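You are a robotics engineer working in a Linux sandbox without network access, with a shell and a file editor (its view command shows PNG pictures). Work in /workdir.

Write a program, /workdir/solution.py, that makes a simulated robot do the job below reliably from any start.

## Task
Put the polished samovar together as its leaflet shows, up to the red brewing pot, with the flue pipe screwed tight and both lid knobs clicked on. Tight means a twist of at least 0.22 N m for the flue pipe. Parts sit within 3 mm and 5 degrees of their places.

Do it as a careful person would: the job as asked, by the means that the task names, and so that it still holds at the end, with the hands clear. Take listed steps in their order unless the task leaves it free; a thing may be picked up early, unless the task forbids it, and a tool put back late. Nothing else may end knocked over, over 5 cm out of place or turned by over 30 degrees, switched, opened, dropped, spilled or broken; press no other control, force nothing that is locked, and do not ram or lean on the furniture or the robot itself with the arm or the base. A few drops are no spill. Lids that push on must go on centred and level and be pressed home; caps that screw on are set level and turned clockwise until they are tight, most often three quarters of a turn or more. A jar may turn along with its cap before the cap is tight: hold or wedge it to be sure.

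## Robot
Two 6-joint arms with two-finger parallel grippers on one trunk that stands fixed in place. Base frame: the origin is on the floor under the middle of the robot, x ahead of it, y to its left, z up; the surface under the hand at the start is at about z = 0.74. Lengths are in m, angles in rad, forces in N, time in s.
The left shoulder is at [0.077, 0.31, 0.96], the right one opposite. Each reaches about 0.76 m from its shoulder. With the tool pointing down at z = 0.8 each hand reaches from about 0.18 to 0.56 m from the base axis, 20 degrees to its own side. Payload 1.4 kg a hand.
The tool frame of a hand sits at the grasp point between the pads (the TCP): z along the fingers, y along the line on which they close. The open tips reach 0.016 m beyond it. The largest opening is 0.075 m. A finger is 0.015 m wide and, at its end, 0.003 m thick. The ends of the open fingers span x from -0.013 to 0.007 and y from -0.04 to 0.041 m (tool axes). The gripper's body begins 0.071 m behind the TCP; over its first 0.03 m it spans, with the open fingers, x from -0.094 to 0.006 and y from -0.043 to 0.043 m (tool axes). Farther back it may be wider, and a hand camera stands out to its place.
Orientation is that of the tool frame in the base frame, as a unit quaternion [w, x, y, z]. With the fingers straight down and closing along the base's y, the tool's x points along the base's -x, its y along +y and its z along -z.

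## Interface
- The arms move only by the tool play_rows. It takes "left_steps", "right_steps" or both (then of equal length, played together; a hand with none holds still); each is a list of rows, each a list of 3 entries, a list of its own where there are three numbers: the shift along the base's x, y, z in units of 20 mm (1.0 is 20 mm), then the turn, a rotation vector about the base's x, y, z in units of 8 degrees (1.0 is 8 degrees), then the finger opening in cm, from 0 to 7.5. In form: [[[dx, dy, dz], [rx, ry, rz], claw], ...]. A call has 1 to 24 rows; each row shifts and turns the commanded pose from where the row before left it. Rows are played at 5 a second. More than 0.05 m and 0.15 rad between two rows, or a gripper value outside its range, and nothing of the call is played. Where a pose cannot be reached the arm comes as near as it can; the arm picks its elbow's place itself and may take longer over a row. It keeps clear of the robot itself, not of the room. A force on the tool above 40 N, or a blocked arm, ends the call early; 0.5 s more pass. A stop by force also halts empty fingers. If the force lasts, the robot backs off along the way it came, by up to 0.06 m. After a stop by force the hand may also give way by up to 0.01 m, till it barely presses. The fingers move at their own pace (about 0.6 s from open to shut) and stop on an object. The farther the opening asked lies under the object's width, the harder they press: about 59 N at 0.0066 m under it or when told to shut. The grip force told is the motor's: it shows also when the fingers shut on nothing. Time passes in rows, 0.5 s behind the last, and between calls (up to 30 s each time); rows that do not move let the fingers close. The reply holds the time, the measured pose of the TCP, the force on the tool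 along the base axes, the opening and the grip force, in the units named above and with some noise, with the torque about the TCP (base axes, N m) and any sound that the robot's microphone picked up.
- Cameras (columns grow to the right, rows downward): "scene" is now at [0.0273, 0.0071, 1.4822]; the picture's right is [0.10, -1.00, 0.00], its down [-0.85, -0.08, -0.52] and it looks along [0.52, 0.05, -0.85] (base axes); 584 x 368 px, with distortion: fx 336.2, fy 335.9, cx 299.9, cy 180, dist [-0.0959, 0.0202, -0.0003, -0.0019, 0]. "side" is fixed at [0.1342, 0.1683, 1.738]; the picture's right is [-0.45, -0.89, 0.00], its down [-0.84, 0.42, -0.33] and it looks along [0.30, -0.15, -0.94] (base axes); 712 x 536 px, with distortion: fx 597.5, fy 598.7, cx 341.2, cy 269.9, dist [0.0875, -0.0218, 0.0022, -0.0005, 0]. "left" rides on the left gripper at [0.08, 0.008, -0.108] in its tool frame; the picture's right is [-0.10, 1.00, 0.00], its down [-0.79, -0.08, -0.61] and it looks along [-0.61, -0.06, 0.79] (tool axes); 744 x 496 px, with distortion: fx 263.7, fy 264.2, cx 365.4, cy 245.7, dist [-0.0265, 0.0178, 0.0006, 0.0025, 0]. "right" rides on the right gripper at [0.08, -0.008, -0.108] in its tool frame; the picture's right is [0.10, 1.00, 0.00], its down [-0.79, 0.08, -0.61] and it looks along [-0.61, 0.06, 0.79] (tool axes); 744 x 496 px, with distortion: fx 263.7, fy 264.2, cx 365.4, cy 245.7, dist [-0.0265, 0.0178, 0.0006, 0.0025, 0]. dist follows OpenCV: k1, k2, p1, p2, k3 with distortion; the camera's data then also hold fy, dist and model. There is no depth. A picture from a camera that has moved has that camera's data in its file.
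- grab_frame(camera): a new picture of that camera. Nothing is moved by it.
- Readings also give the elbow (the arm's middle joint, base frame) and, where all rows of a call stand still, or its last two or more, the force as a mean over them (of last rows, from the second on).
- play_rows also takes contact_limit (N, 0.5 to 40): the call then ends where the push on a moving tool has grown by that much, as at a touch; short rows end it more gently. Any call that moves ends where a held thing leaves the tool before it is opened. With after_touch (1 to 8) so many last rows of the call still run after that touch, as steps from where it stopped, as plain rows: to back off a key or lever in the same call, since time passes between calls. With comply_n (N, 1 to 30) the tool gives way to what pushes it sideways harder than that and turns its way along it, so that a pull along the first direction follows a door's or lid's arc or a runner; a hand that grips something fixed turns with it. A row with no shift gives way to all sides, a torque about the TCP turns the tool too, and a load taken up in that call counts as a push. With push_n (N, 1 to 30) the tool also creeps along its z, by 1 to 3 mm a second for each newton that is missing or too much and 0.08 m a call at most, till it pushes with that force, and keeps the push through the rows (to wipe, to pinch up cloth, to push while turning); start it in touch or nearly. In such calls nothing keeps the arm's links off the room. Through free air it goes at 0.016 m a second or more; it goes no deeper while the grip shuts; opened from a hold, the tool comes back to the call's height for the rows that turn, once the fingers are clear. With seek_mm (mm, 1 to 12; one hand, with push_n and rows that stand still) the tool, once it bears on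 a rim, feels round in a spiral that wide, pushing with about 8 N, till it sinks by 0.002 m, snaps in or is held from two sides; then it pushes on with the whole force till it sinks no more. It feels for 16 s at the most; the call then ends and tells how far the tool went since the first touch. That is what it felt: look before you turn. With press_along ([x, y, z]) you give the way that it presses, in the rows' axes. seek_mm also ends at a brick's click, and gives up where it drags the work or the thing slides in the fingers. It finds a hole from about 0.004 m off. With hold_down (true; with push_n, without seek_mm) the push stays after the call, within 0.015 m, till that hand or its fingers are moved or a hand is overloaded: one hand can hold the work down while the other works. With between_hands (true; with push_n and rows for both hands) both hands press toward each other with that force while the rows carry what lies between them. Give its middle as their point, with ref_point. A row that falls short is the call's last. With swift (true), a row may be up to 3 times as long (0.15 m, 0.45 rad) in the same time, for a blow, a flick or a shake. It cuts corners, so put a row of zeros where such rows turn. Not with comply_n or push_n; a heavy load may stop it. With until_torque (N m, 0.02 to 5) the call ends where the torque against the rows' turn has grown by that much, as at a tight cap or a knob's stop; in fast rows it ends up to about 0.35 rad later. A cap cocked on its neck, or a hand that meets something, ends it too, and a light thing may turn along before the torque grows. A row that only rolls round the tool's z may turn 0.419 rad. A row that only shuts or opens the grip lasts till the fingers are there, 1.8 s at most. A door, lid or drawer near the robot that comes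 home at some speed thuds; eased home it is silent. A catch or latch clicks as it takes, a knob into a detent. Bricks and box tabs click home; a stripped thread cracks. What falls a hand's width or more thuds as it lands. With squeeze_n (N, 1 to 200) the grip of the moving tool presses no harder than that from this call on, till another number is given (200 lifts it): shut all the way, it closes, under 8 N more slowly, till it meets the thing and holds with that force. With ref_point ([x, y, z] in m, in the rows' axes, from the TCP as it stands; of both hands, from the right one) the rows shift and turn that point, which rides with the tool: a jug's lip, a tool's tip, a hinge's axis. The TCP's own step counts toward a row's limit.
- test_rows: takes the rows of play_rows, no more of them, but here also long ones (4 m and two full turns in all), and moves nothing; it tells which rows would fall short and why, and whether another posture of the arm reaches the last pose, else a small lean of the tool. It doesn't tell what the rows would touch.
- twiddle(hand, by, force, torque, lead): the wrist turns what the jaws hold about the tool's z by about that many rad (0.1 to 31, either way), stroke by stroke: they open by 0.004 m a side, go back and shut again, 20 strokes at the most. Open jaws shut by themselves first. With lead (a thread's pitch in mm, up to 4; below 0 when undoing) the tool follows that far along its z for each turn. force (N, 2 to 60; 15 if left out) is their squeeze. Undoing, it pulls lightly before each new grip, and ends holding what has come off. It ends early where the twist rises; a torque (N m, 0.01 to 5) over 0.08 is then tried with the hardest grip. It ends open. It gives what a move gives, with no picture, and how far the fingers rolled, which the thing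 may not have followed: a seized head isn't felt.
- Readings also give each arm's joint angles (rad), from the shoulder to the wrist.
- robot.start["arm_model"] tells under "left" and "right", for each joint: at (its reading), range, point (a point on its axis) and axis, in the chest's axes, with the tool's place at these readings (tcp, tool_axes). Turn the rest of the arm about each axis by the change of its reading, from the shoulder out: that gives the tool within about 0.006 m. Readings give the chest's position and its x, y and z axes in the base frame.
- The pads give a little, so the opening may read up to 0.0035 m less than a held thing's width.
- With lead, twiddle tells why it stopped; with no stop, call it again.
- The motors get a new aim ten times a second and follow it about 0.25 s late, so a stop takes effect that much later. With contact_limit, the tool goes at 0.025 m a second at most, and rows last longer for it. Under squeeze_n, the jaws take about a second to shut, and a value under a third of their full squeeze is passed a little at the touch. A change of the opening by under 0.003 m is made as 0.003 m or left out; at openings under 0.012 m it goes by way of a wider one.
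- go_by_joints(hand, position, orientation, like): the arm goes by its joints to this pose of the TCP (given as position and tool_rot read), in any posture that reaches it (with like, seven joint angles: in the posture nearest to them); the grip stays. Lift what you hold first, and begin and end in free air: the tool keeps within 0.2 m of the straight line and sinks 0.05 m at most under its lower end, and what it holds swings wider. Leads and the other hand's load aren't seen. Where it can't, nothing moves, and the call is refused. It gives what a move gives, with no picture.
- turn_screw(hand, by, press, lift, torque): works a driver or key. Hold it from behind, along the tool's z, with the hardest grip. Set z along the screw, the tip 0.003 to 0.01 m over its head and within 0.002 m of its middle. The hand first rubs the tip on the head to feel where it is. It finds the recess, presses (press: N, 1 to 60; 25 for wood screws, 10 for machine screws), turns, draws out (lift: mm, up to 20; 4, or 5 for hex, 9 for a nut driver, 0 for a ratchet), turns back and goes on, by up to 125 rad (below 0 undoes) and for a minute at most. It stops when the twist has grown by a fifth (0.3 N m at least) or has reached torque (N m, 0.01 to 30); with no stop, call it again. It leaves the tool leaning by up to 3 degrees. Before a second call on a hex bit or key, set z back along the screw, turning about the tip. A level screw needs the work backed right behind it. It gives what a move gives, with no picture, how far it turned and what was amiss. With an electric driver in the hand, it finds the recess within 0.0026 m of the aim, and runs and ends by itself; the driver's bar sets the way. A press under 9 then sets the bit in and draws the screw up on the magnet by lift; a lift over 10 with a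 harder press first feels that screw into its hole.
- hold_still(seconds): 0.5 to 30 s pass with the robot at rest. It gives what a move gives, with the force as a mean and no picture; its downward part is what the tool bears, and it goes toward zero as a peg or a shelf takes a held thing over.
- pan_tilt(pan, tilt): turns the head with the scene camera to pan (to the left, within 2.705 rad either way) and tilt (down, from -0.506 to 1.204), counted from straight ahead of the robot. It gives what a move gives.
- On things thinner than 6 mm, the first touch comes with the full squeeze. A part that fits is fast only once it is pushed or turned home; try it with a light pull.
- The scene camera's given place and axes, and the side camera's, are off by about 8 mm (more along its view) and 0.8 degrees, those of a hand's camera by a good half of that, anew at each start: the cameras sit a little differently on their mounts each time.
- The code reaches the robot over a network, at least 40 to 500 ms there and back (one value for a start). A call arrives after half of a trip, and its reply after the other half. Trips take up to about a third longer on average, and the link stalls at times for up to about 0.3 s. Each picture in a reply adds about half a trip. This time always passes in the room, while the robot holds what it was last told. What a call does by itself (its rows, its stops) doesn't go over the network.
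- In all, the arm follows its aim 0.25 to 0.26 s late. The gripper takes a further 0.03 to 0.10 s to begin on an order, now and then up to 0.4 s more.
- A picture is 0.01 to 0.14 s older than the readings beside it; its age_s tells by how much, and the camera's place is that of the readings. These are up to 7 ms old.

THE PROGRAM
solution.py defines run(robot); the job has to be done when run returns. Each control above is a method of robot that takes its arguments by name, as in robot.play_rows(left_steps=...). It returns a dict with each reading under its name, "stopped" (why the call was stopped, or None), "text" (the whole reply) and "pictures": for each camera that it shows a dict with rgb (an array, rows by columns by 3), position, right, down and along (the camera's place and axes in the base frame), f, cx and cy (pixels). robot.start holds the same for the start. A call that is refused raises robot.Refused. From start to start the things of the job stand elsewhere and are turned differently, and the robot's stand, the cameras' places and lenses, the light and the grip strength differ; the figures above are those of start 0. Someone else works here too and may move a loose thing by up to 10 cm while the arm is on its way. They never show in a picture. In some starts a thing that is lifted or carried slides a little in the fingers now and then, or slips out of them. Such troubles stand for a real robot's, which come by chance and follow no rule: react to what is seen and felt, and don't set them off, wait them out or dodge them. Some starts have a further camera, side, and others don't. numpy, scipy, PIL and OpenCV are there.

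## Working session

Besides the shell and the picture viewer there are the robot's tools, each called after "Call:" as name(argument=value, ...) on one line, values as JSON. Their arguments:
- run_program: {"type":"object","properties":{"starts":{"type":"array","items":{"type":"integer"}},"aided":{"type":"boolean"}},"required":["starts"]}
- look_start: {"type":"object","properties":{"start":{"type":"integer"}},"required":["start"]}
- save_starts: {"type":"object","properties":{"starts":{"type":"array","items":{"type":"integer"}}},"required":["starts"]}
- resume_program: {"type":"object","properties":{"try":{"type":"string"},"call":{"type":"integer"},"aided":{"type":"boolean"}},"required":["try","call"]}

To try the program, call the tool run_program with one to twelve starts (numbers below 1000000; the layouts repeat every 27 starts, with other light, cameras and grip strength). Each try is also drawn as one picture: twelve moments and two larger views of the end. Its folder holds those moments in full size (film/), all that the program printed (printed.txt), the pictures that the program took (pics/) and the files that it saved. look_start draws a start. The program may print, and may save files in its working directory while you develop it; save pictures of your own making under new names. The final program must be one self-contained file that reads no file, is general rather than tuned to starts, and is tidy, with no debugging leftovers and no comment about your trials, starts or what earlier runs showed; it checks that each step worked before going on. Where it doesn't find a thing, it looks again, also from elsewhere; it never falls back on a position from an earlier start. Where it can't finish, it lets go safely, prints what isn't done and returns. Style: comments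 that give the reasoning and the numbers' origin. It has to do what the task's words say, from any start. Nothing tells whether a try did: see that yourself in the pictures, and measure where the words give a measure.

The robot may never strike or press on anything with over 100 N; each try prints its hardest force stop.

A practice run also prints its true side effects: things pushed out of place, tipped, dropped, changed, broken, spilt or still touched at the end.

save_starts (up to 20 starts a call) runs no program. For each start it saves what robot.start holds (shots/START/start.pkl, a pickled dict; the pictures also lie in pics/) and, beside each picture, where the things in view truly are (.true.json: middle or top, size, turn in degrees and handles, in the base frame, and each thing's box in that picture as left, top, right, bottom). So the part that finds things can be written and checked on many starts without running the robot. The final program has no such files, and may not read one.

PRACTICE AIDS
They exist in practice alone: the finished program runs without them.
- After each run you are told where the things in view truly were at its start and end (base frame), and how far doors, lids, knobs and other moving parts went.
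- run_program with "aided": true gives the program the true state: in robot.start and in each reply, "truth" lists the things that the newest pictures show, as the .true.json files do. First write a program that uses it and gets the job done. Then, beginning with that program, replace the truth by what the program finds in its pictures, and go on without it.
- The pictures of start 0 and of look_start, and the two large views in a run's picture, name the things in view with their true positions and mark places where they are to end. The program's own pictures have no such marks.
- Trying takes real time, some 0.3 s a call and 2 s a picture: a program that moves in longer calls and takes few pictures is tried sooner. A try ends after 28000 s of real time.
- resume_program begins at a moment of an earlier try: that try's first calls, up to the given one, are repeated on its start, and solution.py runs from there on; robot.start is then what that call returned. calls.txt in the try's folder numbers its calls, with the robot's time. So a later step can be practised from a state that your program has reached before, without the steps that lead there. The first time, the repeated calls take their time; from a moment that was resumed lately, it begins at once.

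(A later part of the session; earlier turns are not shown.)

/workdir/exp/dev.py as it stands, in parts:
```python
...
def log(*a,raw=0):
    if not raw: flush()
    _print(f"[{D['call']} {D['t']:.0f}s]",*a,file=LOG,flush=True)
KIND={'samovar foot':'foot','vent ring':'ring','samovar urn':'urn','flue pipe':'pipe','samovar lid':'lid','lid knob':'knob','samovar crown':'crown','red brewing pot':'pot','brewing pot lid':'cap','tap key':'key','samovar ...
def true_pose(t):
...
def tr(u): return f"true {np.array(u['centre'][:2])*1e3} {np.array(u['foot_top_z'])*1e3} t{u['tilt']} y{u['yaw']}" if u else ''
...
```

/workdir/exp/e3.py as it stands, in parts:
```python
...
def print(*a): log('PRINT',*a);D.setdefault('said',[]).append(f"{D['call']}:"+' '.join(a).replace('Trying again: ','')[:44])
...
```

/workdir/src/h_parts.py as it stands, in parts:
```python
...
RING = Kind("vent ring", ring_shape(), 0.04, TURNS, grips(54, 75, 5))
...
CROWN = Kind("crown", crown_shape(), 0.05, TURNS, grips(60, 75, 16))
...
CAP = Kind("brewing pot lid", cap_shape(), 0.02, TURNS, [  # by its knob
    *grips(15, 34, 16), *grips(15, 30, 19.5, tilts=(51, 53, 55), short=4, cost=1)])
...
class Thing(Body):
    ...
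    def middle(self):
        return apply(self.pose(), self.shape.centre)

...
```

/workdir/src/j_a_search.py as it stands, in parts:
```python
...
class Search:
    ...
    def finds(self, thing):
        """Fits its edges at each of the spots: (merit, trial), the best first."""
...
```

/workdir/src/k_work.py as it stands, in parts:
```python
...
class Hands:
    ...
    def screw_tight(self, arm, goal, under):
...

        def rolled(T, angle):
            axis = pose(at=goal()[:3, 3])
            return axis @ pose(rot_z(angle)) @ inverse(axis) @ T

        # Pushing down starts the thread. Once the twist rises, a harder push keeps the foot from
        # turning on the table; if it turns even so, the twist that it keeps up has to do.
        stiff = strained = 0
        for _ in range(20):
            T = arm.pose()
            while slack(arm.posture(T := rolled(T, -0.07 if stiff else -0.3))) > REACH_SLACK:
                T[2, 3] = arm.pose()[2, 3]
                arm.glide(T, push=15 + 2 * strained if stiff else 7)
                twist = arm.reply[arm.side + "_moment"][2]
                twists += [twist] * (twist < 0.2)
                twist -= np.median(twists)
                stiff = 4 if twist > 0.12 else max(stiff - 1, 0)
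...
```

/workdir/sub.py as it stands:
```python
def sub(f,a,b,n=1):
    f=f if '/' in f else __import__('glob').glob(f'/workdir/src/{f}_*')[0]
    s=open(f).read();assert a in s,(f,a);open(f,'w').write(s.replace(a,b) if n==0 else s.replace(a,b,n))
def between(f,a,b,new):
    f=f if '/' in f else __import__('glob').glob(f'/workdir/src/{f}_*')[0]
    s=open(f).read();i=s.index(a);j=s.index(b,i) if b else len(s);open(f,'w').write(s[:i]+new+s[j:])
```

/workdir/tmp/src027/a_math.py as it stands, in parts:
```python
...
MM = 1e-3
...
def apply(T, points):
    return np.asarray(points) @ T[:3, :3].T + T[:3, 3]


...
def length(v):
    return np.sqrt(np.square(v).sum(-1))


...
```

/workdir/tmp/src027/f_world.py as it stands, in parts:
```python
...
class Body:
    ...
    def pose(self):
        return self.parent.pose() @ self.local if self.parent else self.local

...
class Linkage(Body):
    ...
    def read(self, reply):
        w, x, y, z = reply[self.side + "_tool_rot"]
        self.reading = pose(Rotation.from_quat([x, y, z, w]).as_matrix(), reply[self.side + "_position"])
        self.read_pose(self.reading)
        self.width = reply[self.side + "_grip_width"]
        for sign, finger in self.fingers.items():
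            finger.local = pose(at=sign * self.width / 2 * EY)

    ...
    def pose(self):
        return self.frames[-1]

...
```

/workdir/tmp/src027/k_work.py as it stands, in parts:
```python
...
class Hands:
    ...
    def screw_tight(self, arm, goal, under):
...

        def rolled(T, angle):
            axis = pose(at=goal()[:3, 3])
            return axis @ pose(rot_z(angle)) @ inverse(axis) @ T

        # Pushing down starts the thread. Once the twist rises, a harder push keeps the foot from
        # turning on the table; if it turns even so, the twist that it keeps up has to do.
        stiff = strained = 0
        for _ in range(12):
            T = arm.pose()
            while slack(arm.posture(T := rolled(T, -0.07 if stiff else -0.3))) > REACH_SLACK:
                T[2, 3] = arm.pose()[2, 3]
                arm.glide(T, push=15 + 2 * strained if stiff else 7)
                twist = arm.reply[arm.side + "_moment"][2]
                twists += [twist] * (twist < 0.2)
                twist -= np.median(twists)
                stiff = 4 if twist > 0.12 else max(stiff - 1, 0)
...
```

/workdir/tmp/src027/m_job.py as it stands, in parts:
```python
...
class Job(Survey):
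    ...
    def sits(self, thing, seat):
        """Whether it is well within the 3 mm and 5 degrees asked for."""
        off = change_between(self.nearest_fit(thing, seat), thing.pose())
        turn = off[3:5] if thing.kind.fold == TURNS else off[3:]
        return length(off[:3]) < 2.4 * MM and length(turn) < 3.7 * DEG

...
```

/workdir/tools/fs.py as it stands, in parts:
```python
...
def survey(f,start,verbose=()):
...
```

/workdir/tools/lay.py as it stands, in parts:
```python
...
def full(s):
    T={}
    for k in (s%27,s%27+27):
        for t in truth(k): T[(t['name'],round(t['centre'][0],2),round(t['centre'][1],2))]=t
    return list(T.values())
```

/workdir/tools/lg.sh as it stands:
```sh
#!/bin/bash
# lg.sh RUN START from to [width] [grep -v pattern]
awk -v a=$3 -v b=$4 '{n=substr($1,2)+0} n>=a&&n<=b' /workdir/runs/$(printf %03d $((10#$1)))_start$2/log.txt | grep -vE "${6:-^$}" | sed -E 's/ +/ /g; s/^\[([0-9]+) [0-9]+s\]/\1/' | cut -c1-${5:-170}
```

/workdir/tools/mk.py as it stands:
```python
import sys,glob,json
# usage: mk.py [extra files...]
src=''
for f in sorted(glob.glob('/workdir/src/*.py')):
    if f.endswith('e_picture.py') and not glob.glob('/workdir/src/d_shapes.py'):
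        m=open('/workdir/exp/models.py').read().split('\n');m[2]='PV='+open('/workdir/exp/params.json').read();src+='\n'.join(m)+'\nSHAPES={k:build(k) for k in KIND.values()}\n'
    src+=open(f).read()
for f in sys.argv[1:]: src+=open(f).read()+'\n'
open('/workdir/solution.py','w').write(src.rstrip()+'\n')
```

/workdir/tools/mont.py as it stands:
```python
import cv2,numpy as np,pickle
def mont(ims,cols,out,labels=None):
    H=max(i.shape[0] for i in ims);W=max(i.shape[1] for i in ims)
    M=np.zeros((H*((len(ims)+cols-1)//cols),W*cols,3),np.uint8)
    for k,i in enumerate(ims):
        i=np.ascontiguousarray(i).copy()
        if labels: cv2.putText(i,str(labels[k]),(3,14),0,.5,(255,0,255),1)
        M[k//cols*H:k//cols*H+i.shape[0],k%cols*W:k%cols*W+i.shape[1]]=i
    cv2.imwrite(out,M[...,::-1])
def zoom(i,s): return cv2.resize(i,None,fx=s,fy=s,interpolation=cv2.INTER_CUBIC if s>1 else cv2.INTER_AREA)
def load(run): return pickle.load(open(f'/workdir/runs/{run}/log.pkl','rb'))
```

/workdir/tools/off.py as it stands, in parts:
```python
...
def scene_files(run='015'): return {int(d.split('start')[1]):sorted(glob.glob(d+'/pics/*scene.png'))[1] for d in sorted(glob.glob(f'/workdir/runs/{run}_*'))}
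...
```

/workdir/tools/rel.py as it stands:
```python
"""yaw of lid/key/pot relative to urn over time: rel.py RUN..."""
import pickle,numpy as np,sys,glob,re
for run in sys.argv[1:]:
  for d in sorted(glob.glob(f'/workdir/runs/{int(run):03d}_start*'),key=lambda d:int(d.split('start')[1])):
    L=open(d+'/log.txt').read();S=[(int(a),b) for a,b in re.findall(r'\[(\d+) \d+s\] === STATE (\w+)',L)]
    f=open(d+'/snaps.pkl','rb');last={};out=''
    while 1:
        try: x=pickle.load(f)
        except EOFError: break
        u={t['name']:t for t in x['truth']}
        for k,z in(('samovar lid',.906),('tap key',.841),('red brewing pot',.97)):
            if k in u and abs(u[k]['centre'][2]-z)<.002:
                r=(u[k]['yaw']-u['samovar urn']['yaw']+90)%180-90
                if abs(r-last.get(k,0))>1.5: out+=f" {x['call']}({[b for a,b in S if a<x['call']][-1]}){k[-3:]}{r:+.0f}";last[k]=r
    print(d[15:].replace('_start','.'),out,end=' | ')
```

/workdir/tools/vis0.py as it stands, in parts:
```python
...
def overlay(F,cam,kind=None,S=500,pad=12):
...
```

```bash
cd /workdir && export OMP_NUM_THREADS=1 && python - <<'E'
from sub import *
sub('k','for _ in range(12):','for _ in range(20):')
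import re,glob,numpy as np,collections
np.set_printoptions(precision=1,suppress=True)
D=collections.defaultdict(list)
for f in sorted(glob.glob('runs/02[567]_*/log.txt')):
    last=None
    for m in re.finditer(r'\[(\d+) \d+s\] SITS (\w+) \[(.*)\]',open(f).read()):
        if m[1]==last: continue
        last=m[1];v=np.array(m[3].split(),float);D[m[2]].append(v)
        if m[2]!='pipe' and (np.linalg.norm(v[:3])>2.0 or np.linalg.norm(v[3:5])>3): print(f[5:16],m[1],m[2],v)
for k,v in D.items(): v=np.array(v);print(k,len(v),'mean',np.median(v,0),'sd',1.48*np.median(np.abs(v-np.median(v,0)),0))
E
bash tools/lg.sh 27 40 100 124 220 "way|opening"; python tools/rel.py 25 26 27 2>&1 | tail -32 | cut -c1-200
```

```text
025_start15 120 ring [-1.2 -1.7 -1.1 -2.6  3.3  0.2]
025_start15 156 ring [-1.4 -0.5 -1.4 -2.2  4.5  0.2]
025_start18 184 ring [-2.6  0.5 -1.6  0.6  4.8 -0. ]
025_start18 835 pot [ 1.2 -1.8  0.7 -0.8 -1.   0.6]
025_start3/ 846 cap [-0.7 -0.3  0.2 -4.1  4.  -0.2]
026_start19 642 knob [-1.3  0.5 -1.6  0.6  1.9 -0.4]
026_start34 199 ring [ 0.2  0.7 -0.1  2.7 -3.3 -0.2]
027_start40 123 ring [-2.7  1.7 -1.6  2.5  4.6  0.2]
027_start42 129 ring [-2.3 -0.5 -1.7 -1.   4.  -0.1]
027_start42 1007 knob [ 2.3 -1.8 -2.9  0.2  0.3 -0.2]
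027_start42 1057 knob [-4.4 -2.9 -4.8 -0.7  1.3 -0. ]
027_start42 1105 knob [-10.2  -5.   -3.6   5.3   4.6  -3.5]
027_start48 767 pot [-1.2  1.8  0.7  1.  -1.   0.1]
ring 39 mean [-0.3 -0.1  0.1 -0.2  0.   0. ] sd [0.7 0.6 0.3 0.4 0.3 0.1]
urn 33 mean [-0.2 -0.1  0.2  0.   0.  -0.1] sd [0.7 0.6 0.1 0.1 0.1 0.1]
pipe 31 mean [-0.2  0.   0.1  0.   0.   0.4] sd [0.4 0.3 0.1 0.1 0.1 3.4]
handle 58 mean [-0.3  0.2 -0.3 -0.2 -0.4  0. ] sd [0.3 0.1 0.7 0.3 0.4 0.1]
key 29 mean [ 0.   0.  -0.2  0.  -0.1 -0.2] sd [0.4 0.6 0.1 0.4 0.3 0.6]
lid 27 mean [0.  0.  0.2 0.  0.  0.4] sd [0.7 0.1 0.1 0.  0.1 0.3]
knob 52 mean [ 0.   0.  -0.3  0.1  0.   0. ] sd [0.3 0.3 0.3 0.7 0.6 0.1]
crown 24 mean [-0.3  0.2  0.   0.1  0.2  0. ] sd [0.5 0.6 0.1 0.3 0.2 0.1]
pot 24 mean [-0.1  0.   0.1 -0.1  0.1  0.1] sd [0.8 0.6 0.3 0.1 0.4 0.5]
cap 24 mean [0.3 0.1 0.3 0.  0.1 0. ] sd [0.7 0.4 0.2 0.3 0.1 0.1]
100 look lr lid54 pipe58 lid75 hold74 | foot q75 d0.1,0.0 [349.1 29.8 740.1] t0.1 true [346. 30.] [740. 812.] t0 y-42.0 | ring q47 d0.5,0.5 [346.3 29.4 798.8] t0.9 true [342. 31.] [798. 823.] t1 y-161.0
101 glide l err [-0.8 -0.4 -0.7] z 784.4 [-1.7, 0.6, 0.4] L
102 glide l err [-0.2 0.3 -2.2] z 782.9 [-0.4, -0.9, -1.5] L
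103 glide l err [-1.7 1. -0.1] z 785.0 [2.2, -0.9, -2.5] L
104 glide l err [ 0. 0.1 -0.4] z 784.7 [-1.0, 1.5, 0.1] L
106 look lr lid53 pipe57 lid74 hold74 | foot q75 d0.1,0.0 [349. 29.8 740.1] t0.1 true [346. 30.] [740. 812.] t0 y-42.0 | ring q51 d3.1,2.8 [347.5 30.2 781.5] t2.9 true [344. 31.] [784. 808.] t0 y-161.0
107 glide l err [-1.7 1.3 -1.7] z 783.3 [2.8, -2.8, -1.3] L
108 glide l err [-0.7 0.6 -0.9] z 784.1 [1.2, -0.8, -1.9] L
109 glide l err [-0.1 -0.2 -0. ] z 785.0 [-1.3, 0.6, -2.6] L
111 look lr lid55 pipe51 lid75 hold75 | foot q76 d0.0,0.0 [349. 29.8 740.1] t0.0 true [346. 30.] [740. 812.] t0 y-42.0 | ring q55 d1.8,1.0 [347.4 30.6 785.2] t1.1 true [344. 32.] [785. 813.] t3 y-163.0
112 glide l err [ 0.2 -0. 0.6] z 785.7 [-1.7, 2.5, 0.1] L
114 look lr lid53 pipe59 lid75 hold75 | foot q76 d0.0,0.0 [349. 29.8 740.1] t0.0 true [346. 30.] [740. 812.] t0 y-42.0 | ring q52 d0.1,0.1 [349.1 29.7 785.7] t0.3 true [345. 31.] [786. 814.] t3 y-163.0
115 glide l err [-0.2 -0.5 -0.9] z 777.8 [-0.4, 0.5, 0.5] 
116 glide l err [-0. -0.4 -0.1] z 770.7 [0.1, 0.3, 1.0] 
117 bear 3 z 769.7 [0.1, 0.4, 0.0]
121 glide l err [ 1.1 -0.8 1.9] z 835.9 [-1.4, 0.1, -1.4] 
123 look lr lid53 pipe56 lid75 hold74 | foot q75 d0.2,0.0 [348.9 29.6 740.1] t0.0 true [346. 30.] [740. 812.] t0 y-42.0 | ring q63 d3.0,5.3 [346.7 31.8 768.5] t5.2 true [345. 31.] [770. 794.] t0 y-163.0
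123 SITS ring [-2.7 1.7 -1.6 2.5 4.6 0.2]
123 PRINT Trying again: the vent ring does not sit right
25.3  | 25.15  | 25.16  555(6key)key+2 | 25.17  | 25.18  | 25.19  | 25.20  746(11pot)pot+2 | 25.21  | 25.22  | 25.23  | 25.24  | 25.25  | 26.0  | 26.1  | 26.9  | 26.10  | 26.13  | 26.19  685(10crown)l
```

```bash
cd /workdir && export OMP_NUM_THREADS=1 && python tools/snap.py "27.40:105:ring 27.40:106:ring 27.40:122:ring 27.40:123:ring 27.42:128:ring 27.42:129:ring 25.18:183:ring 25.18:184:ring" 400 14
```

```text
(no output)
```

View /workdir/tmp/a.png

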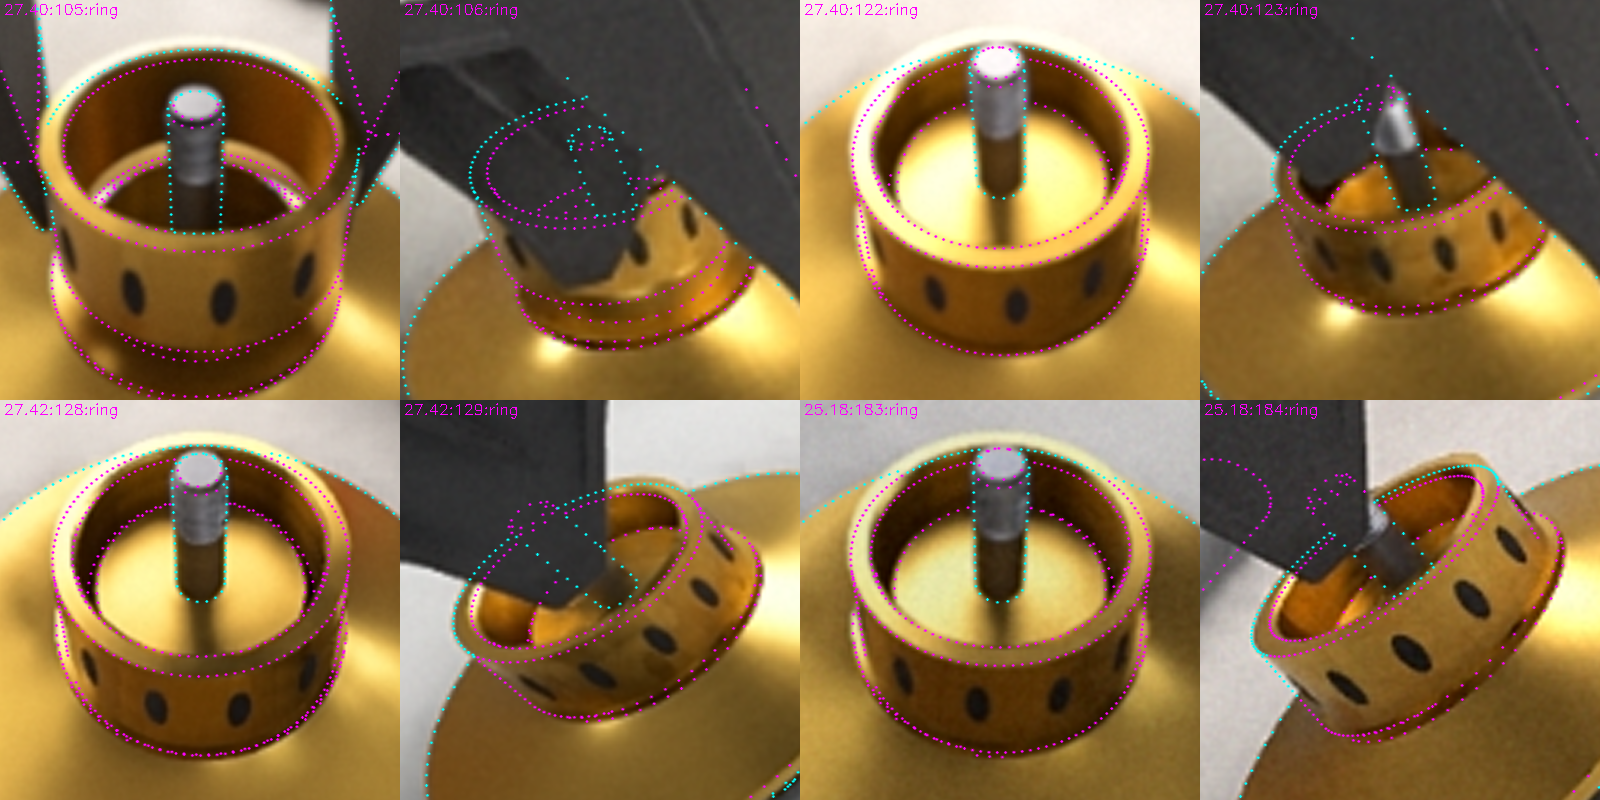

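```bash
cd /workdir && export OMP_NUM_THREADS=1 && python - <<'E'
from sub import *
sub('m','''        turn = off[3:5] if''','''        # These are centred and level once they are down, though a gleaming rim may make them look tilted.
        if thing.kind in (RING, CROWN, CAP) and off[2] < 0.4 * MM:
            return length(off[:3]) < 4.5 * MM
        turn = off[3:5] if''')
E
cat tools/fake.py; (python tools/fake.py "[0,3]" > tmp/f1.txt 2>&1 &  python tools/fake.py "[18,23]" > tmp/f2.txt 2>&1; wait); tail -n 6 tmp/f1.txt tmp/f2.txt | cut -c1-300
```

```text
"""Kinematic dry run with perfect eyes: python tools/fake.py "starts" """
import sys,os,pickle;os.environ['OMP_NUM_THREADS']=os.environ['OPENBLAS_NUM_THREADS']='1';sys.path.insert(0,'/workdir/tools');import lay
os.makedirs('/workdir/tmp/fake',exist_ok=True);os.chdir('/workdir/tmp/fake')
exec(compile(open('/workdir/solution.py').read(),'/workdir/solution.py','exec'))
class Fake:
    class Refused(Exception): pass
    def __init__(s,n):
        s.start=pickle.load(open(f'/workdir/shots/{n}/start.pkl','rb'));s.truth=lay.full(n);s.r={k:v for k,v in s.start.items() if k!='pictures'};s.T={};s.t=0
        for h in SIDES:
            w,x,y,z=s.r[h+'_tool_rot'];s.T[h]=pose(Rotation.from_quat([x,y,z,w]).as_matrix(),s.r[h+'_position'])
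    def pan_tilt(s,**k): return s.play_rows()
    hold_still=pan_tilt
    def grab_frame(s,camera): return dict(pictures={camera:s.start['pictures'][camera]})
    def play_rows(s,**k):
        for h in SIDES:
            for sh,ro,c in k.get(h+'_steps',[]):
                assert length(sh)*.02<.05 and length(ro)*8*DEG<.15,(sh,ro)
                s.T[h]=pose(rot_of(np.array(ro)*8*DEG)@s.T[h][:3,:3],s.T[h][:3,3]+np.array(sh)*.02);s.r[h+'_grip_width']=max(c/100,D.get('w',0));s.t+=.2
            x,y,z,w=Rotation.from_matrix(s.T[h][:3,:3]).as_quat();s.r[h+'_tool_rot']=[w,x,y,z];s.r[h+'_position']=s.T[h][:3,3];s.r[h+'_moment']=[0,0,.6 if D['call']>D.get('sc',0)+25 else .07]
        s.t+=1;return dict(s.r,t=s.t,stopped=None,text='')
Arm.FRICTION=np.zeros(6);Arm.STIFFNESS=Arm.STIFFNESS*1e6;Arm.BACKLASH=0
World._fit=lambda *a:(.7,50)
def picture(s,arm=None):
    p=type('P',(),{})();p.camera=arm.camera if arm else s.head_camera;return p
World.in_plain_view=lambda *a:False
Eyes.picture=picture;Eyes.tell_turn=lambda *a:9
class Search:
    def __init__(s,w,p): s.w=w;s.picture=p
    def clutter(s): return []
    def table_edges(s): return [(o,max(t.middle()[:2]@o for t in s.w.things)+e) for o,e in zip(np.array([[1,0],[0,1],[-1,0],[0,-1]]),(.1,.15,.02,.04))]
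    def find(s,t):
        w=s.w;truth=D['robot'].r.truth;name={v:k for k,v in KIND.items()}.get(nm(t));hs=[u for u in truth if u['name']=='samovar handle']
        c=[u for u in truth if u['name']==name and not any(o.found and o.kind is t.kind and length(o.middle()-u['centre'])<.01 for o in w.things)]
        if t.kind is HOLDER and not c: c=[dict(min(hs,key=lambda u:np.dot(u['centre'],rot_z(u['yaw']*DEG)[:,0])),name='polishing holder',tilt=0,foot_top_z=[.74])]
        if t.kind is LEAFLET:
            lf=[u for u in truth if u['name']=='samovar leaflet'];c,yaw=(lf[0]['centre'],lf[0]['yaw']) if lf else ([max(u['centre'][0] for u in truth if u['name'] in KIND and u['centre'][1]>-.1)+.16,.13],-90)
            T=pose(rot_z((yaw+90)*DEG),[*c[:2],.74])@pose(at=[-.096,0,0])
        else: T=D.pop('fallen') if t.strayed else true_pose(c[0])
        w.reset(t,None,T,spread(1,1));t.set_found(True)
hook(Hands,'grasp',before=lambda s,t,m:D.update(w=m.grip.width));hook(Hands,'screw_tight',before=lambda *a:D.update(sc=D['call']))
def dry(n):
    D.update(moves=[],said=[],call=0);t0=time.process_time()
    try: _run(Spy(Fake(n)))
    except Exception:
        import traceback;_print(traceback.format_exc()[-700:])
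    _print(n,'cpu %.0f sim %.0f'%(time.process_time()-t0,D['t']),' '.join(D['moves']),sorted({s.split(':',1)[1] for s in D['said']}),flush=True)
if __name__=='__main__':
    for n in eval(sys.argv[1]): dry(n)
==> tmp/f1.txt <==
0 cpu 19 sim 792 crown:l0 foot:l0 ring:l2 urn:l0 pipe:l4 pipe:l2 pipe:l1 handle:r4 handle:r4 key:r2 lid:r1 knob:l1 knob:l1 crown:l1 pot:l1 cap:r1 []
3 cpu 21 sim 950 key:r0 foot:l0 ring:l1 crown:l0 urn:l0 pipe:l5 pipe:l2 pipe:l1 handle:l5 holder:l1 handle:l7 key:r4 lid:l1 knob:l1 knob:l1 crown:l0 pot:l4 cap:l4 []

==> tmp/f2.txt <==
18 cpu 24 sim 976 lid:l0 pipe:l0 foot:l1 ring:l1 crown:r0 knob:l8 urn:l2 pipe:l3 pipe:l1 handle:r4 handle:r4 key:l2 key:l1 lid:l1 knob:l2 knob:l1 crown:l0 pot:r2 cap:r1 []
23 cpu 19 sim 866 crown:l0 foot:l0 ring:l1 lid:r0 urn:l1 pipe:l5 pipe:l2 pipe:l1 handle:r4 handle:r4 key:r3 lid:r1 knob:l3 knob:l1 crown:l0 pot:l1 cap:r5 []
```

```bash
cd /workdir && export OMP_NUM_THREADS=1 && (python tools/fs.py 027 > tmp/f1.txt 2>&1 &  python tools/fs.py 026 > tmp/f2.txt 2>&1; wait); cat tmp/f1.txt tmp/f2.txt | sed 's/head.*//' | tr '\n' ';'
```

```text
23  ;35  ;40  ;41  ;42  ;43  ;44  ;45 knob!!! 1.38,1.34,0.99 ;46  ;47 pipe!!! 1.68,1.44 ;48 pipe!!!  ;49  ;0  ;1  ;10  ;13  ;19  ;21 pipe!!!  ;23  ;25  ;26  ;34 pipe!!! 1.71,1.64,1.3 ;35  ;9  ;
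```

```bash
cd /workdir && export OMP_NUM_THREADS=1 && python tools/mk.py exp/dev.py exp/e3.py && (python tools/fake.py "[0,3]" | cut -c1-200 &) ; cat > tmp/t.py <<'E'
import sys;sys.argv=['x']
exec(open('/workdir/tools/fs.py').read().split("if __name__")[0])
ims=[]
for r,n,k in('027',47,'pipe'),('027',48,'pipe'),('026',34,'pipe'),('027',45,'knob'):
    f=scene_files(r)[n];w,pic,s=survey(f,n)
    t=next(t for t in w.things if not t.found)
    for u in lay.full(n%27):
        if KIND.get(u['name'])==k and not any(x.found and length(x.middle()-u['centre'])<.02 for x in w.things):
            print(u['centre'],[(round(m,2),round(tr.quality,2),(apply(tr.pose,t.shape.centre)*1e3).round()) for m,tr in s.finds(t)])
            ims.append(overlay(dict(file=f,cam=pic.camera.pose(),things=[(k,true_pose(u))]),k,400,30,0))
mont(ims,4,'/workdir/tmp/a.png')
E
python tmp/t.py; sleep 25
```

```text
47 pipe!!! 1.68,1.44 head -0.7 leaf 10.2 trunk 0.73 [-0.1  0.4 -0.1  0.   0.  -0.4]
[0.667, 0.289, 0.757] [(np.float64(1.71), np.float64(0.53), array([658., 284., 757.])), (np.float64(1.4), np.float64(0.45), array([683., 321., 757.]))]
48 pipe!!!  head -0.3 leaf 6.9 trunk 0.75 [ 0.4  1.3 -0.6  0.   0.  -0.3]
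0 cpu 19 sim 792 crown:l0 foot:l0 ring:l2 urn:l0 pipe:l4 pipe:l2 pipe:l1 handle:r4 handle:r4 key:r2 lid:r1 knob:l1 knob:l1 crown:l1 pot:l1 cap:r1 []
3 cpu 21 sim 950 key:r0 foot:l0 ring:l1 crown:l0 urn:l0 pipe:l5 pipe:l2 pipe:l1 handle:l5 holder:l1 handle:l7 key:r4 lid:l1 knob:l1 knob:l1 crown:l0 pot:l4 cap:l4 []
[0.601, 0.197, 0.757] []
34 pipe!!! 1.71,1.64,1.3 head -1.0 leaf 0.3 trunk 0.75 [-0.4  3.5 -0.4 -0.   0.  -0.2]
[0.61, 0.29, 0.757] [(np.float64(1.74), np.float64(0.54), array([601., 289., 757.])), (np.float64(1.71), np.float64(0.55), array([904.,  -9., 757.])), (np.float64(1.29), np.float64(0.42), array([906., -58., 757.]))]
45 knob!!! 1.38,1.34,0.99 head -0.7 leaf 7.6 trunk 0.76 [ 6.  -0.6 -0.6  0.   0.  -0.5]
[0.182, -0.006, 0.749] [(np.float64(1.42), np.float64(0.44), array([230.,  10., 750.])), (np.float64(1.09), np.float64(0.3), array([ 230., -136.,  749.])), (np.float64(1.08), np.float64(0.3), array([885.,  24., 750.])), (np.float64(0.89), np.float64(0.21), array([536., 230., 750.])), (np.float64(0.87), np.float64(0.05), array([264.,  -6., 750.]))]
```

View /workdir/tmp/a.png

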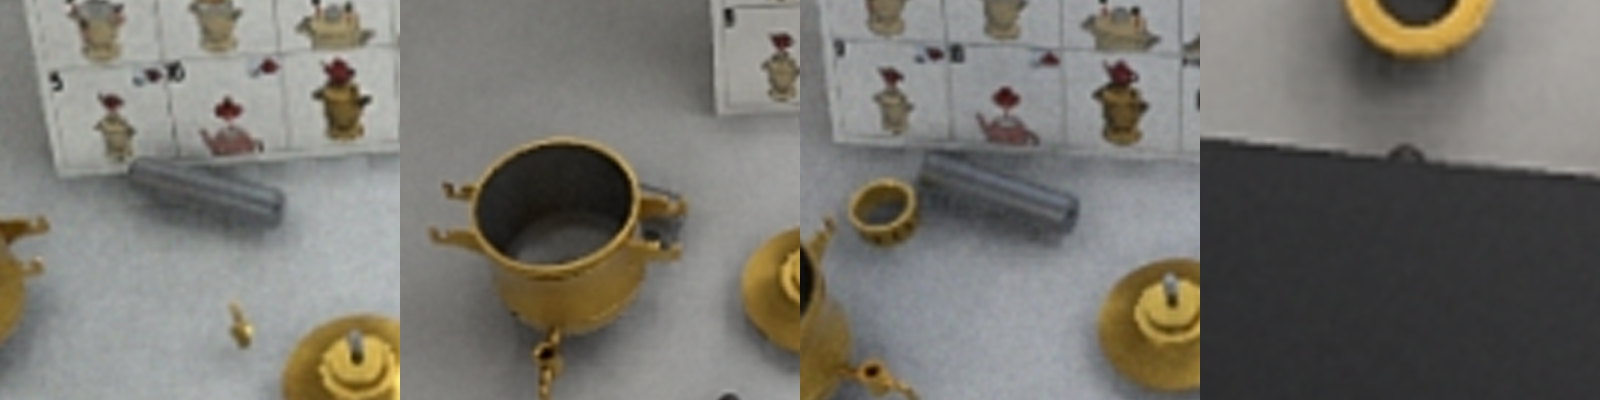

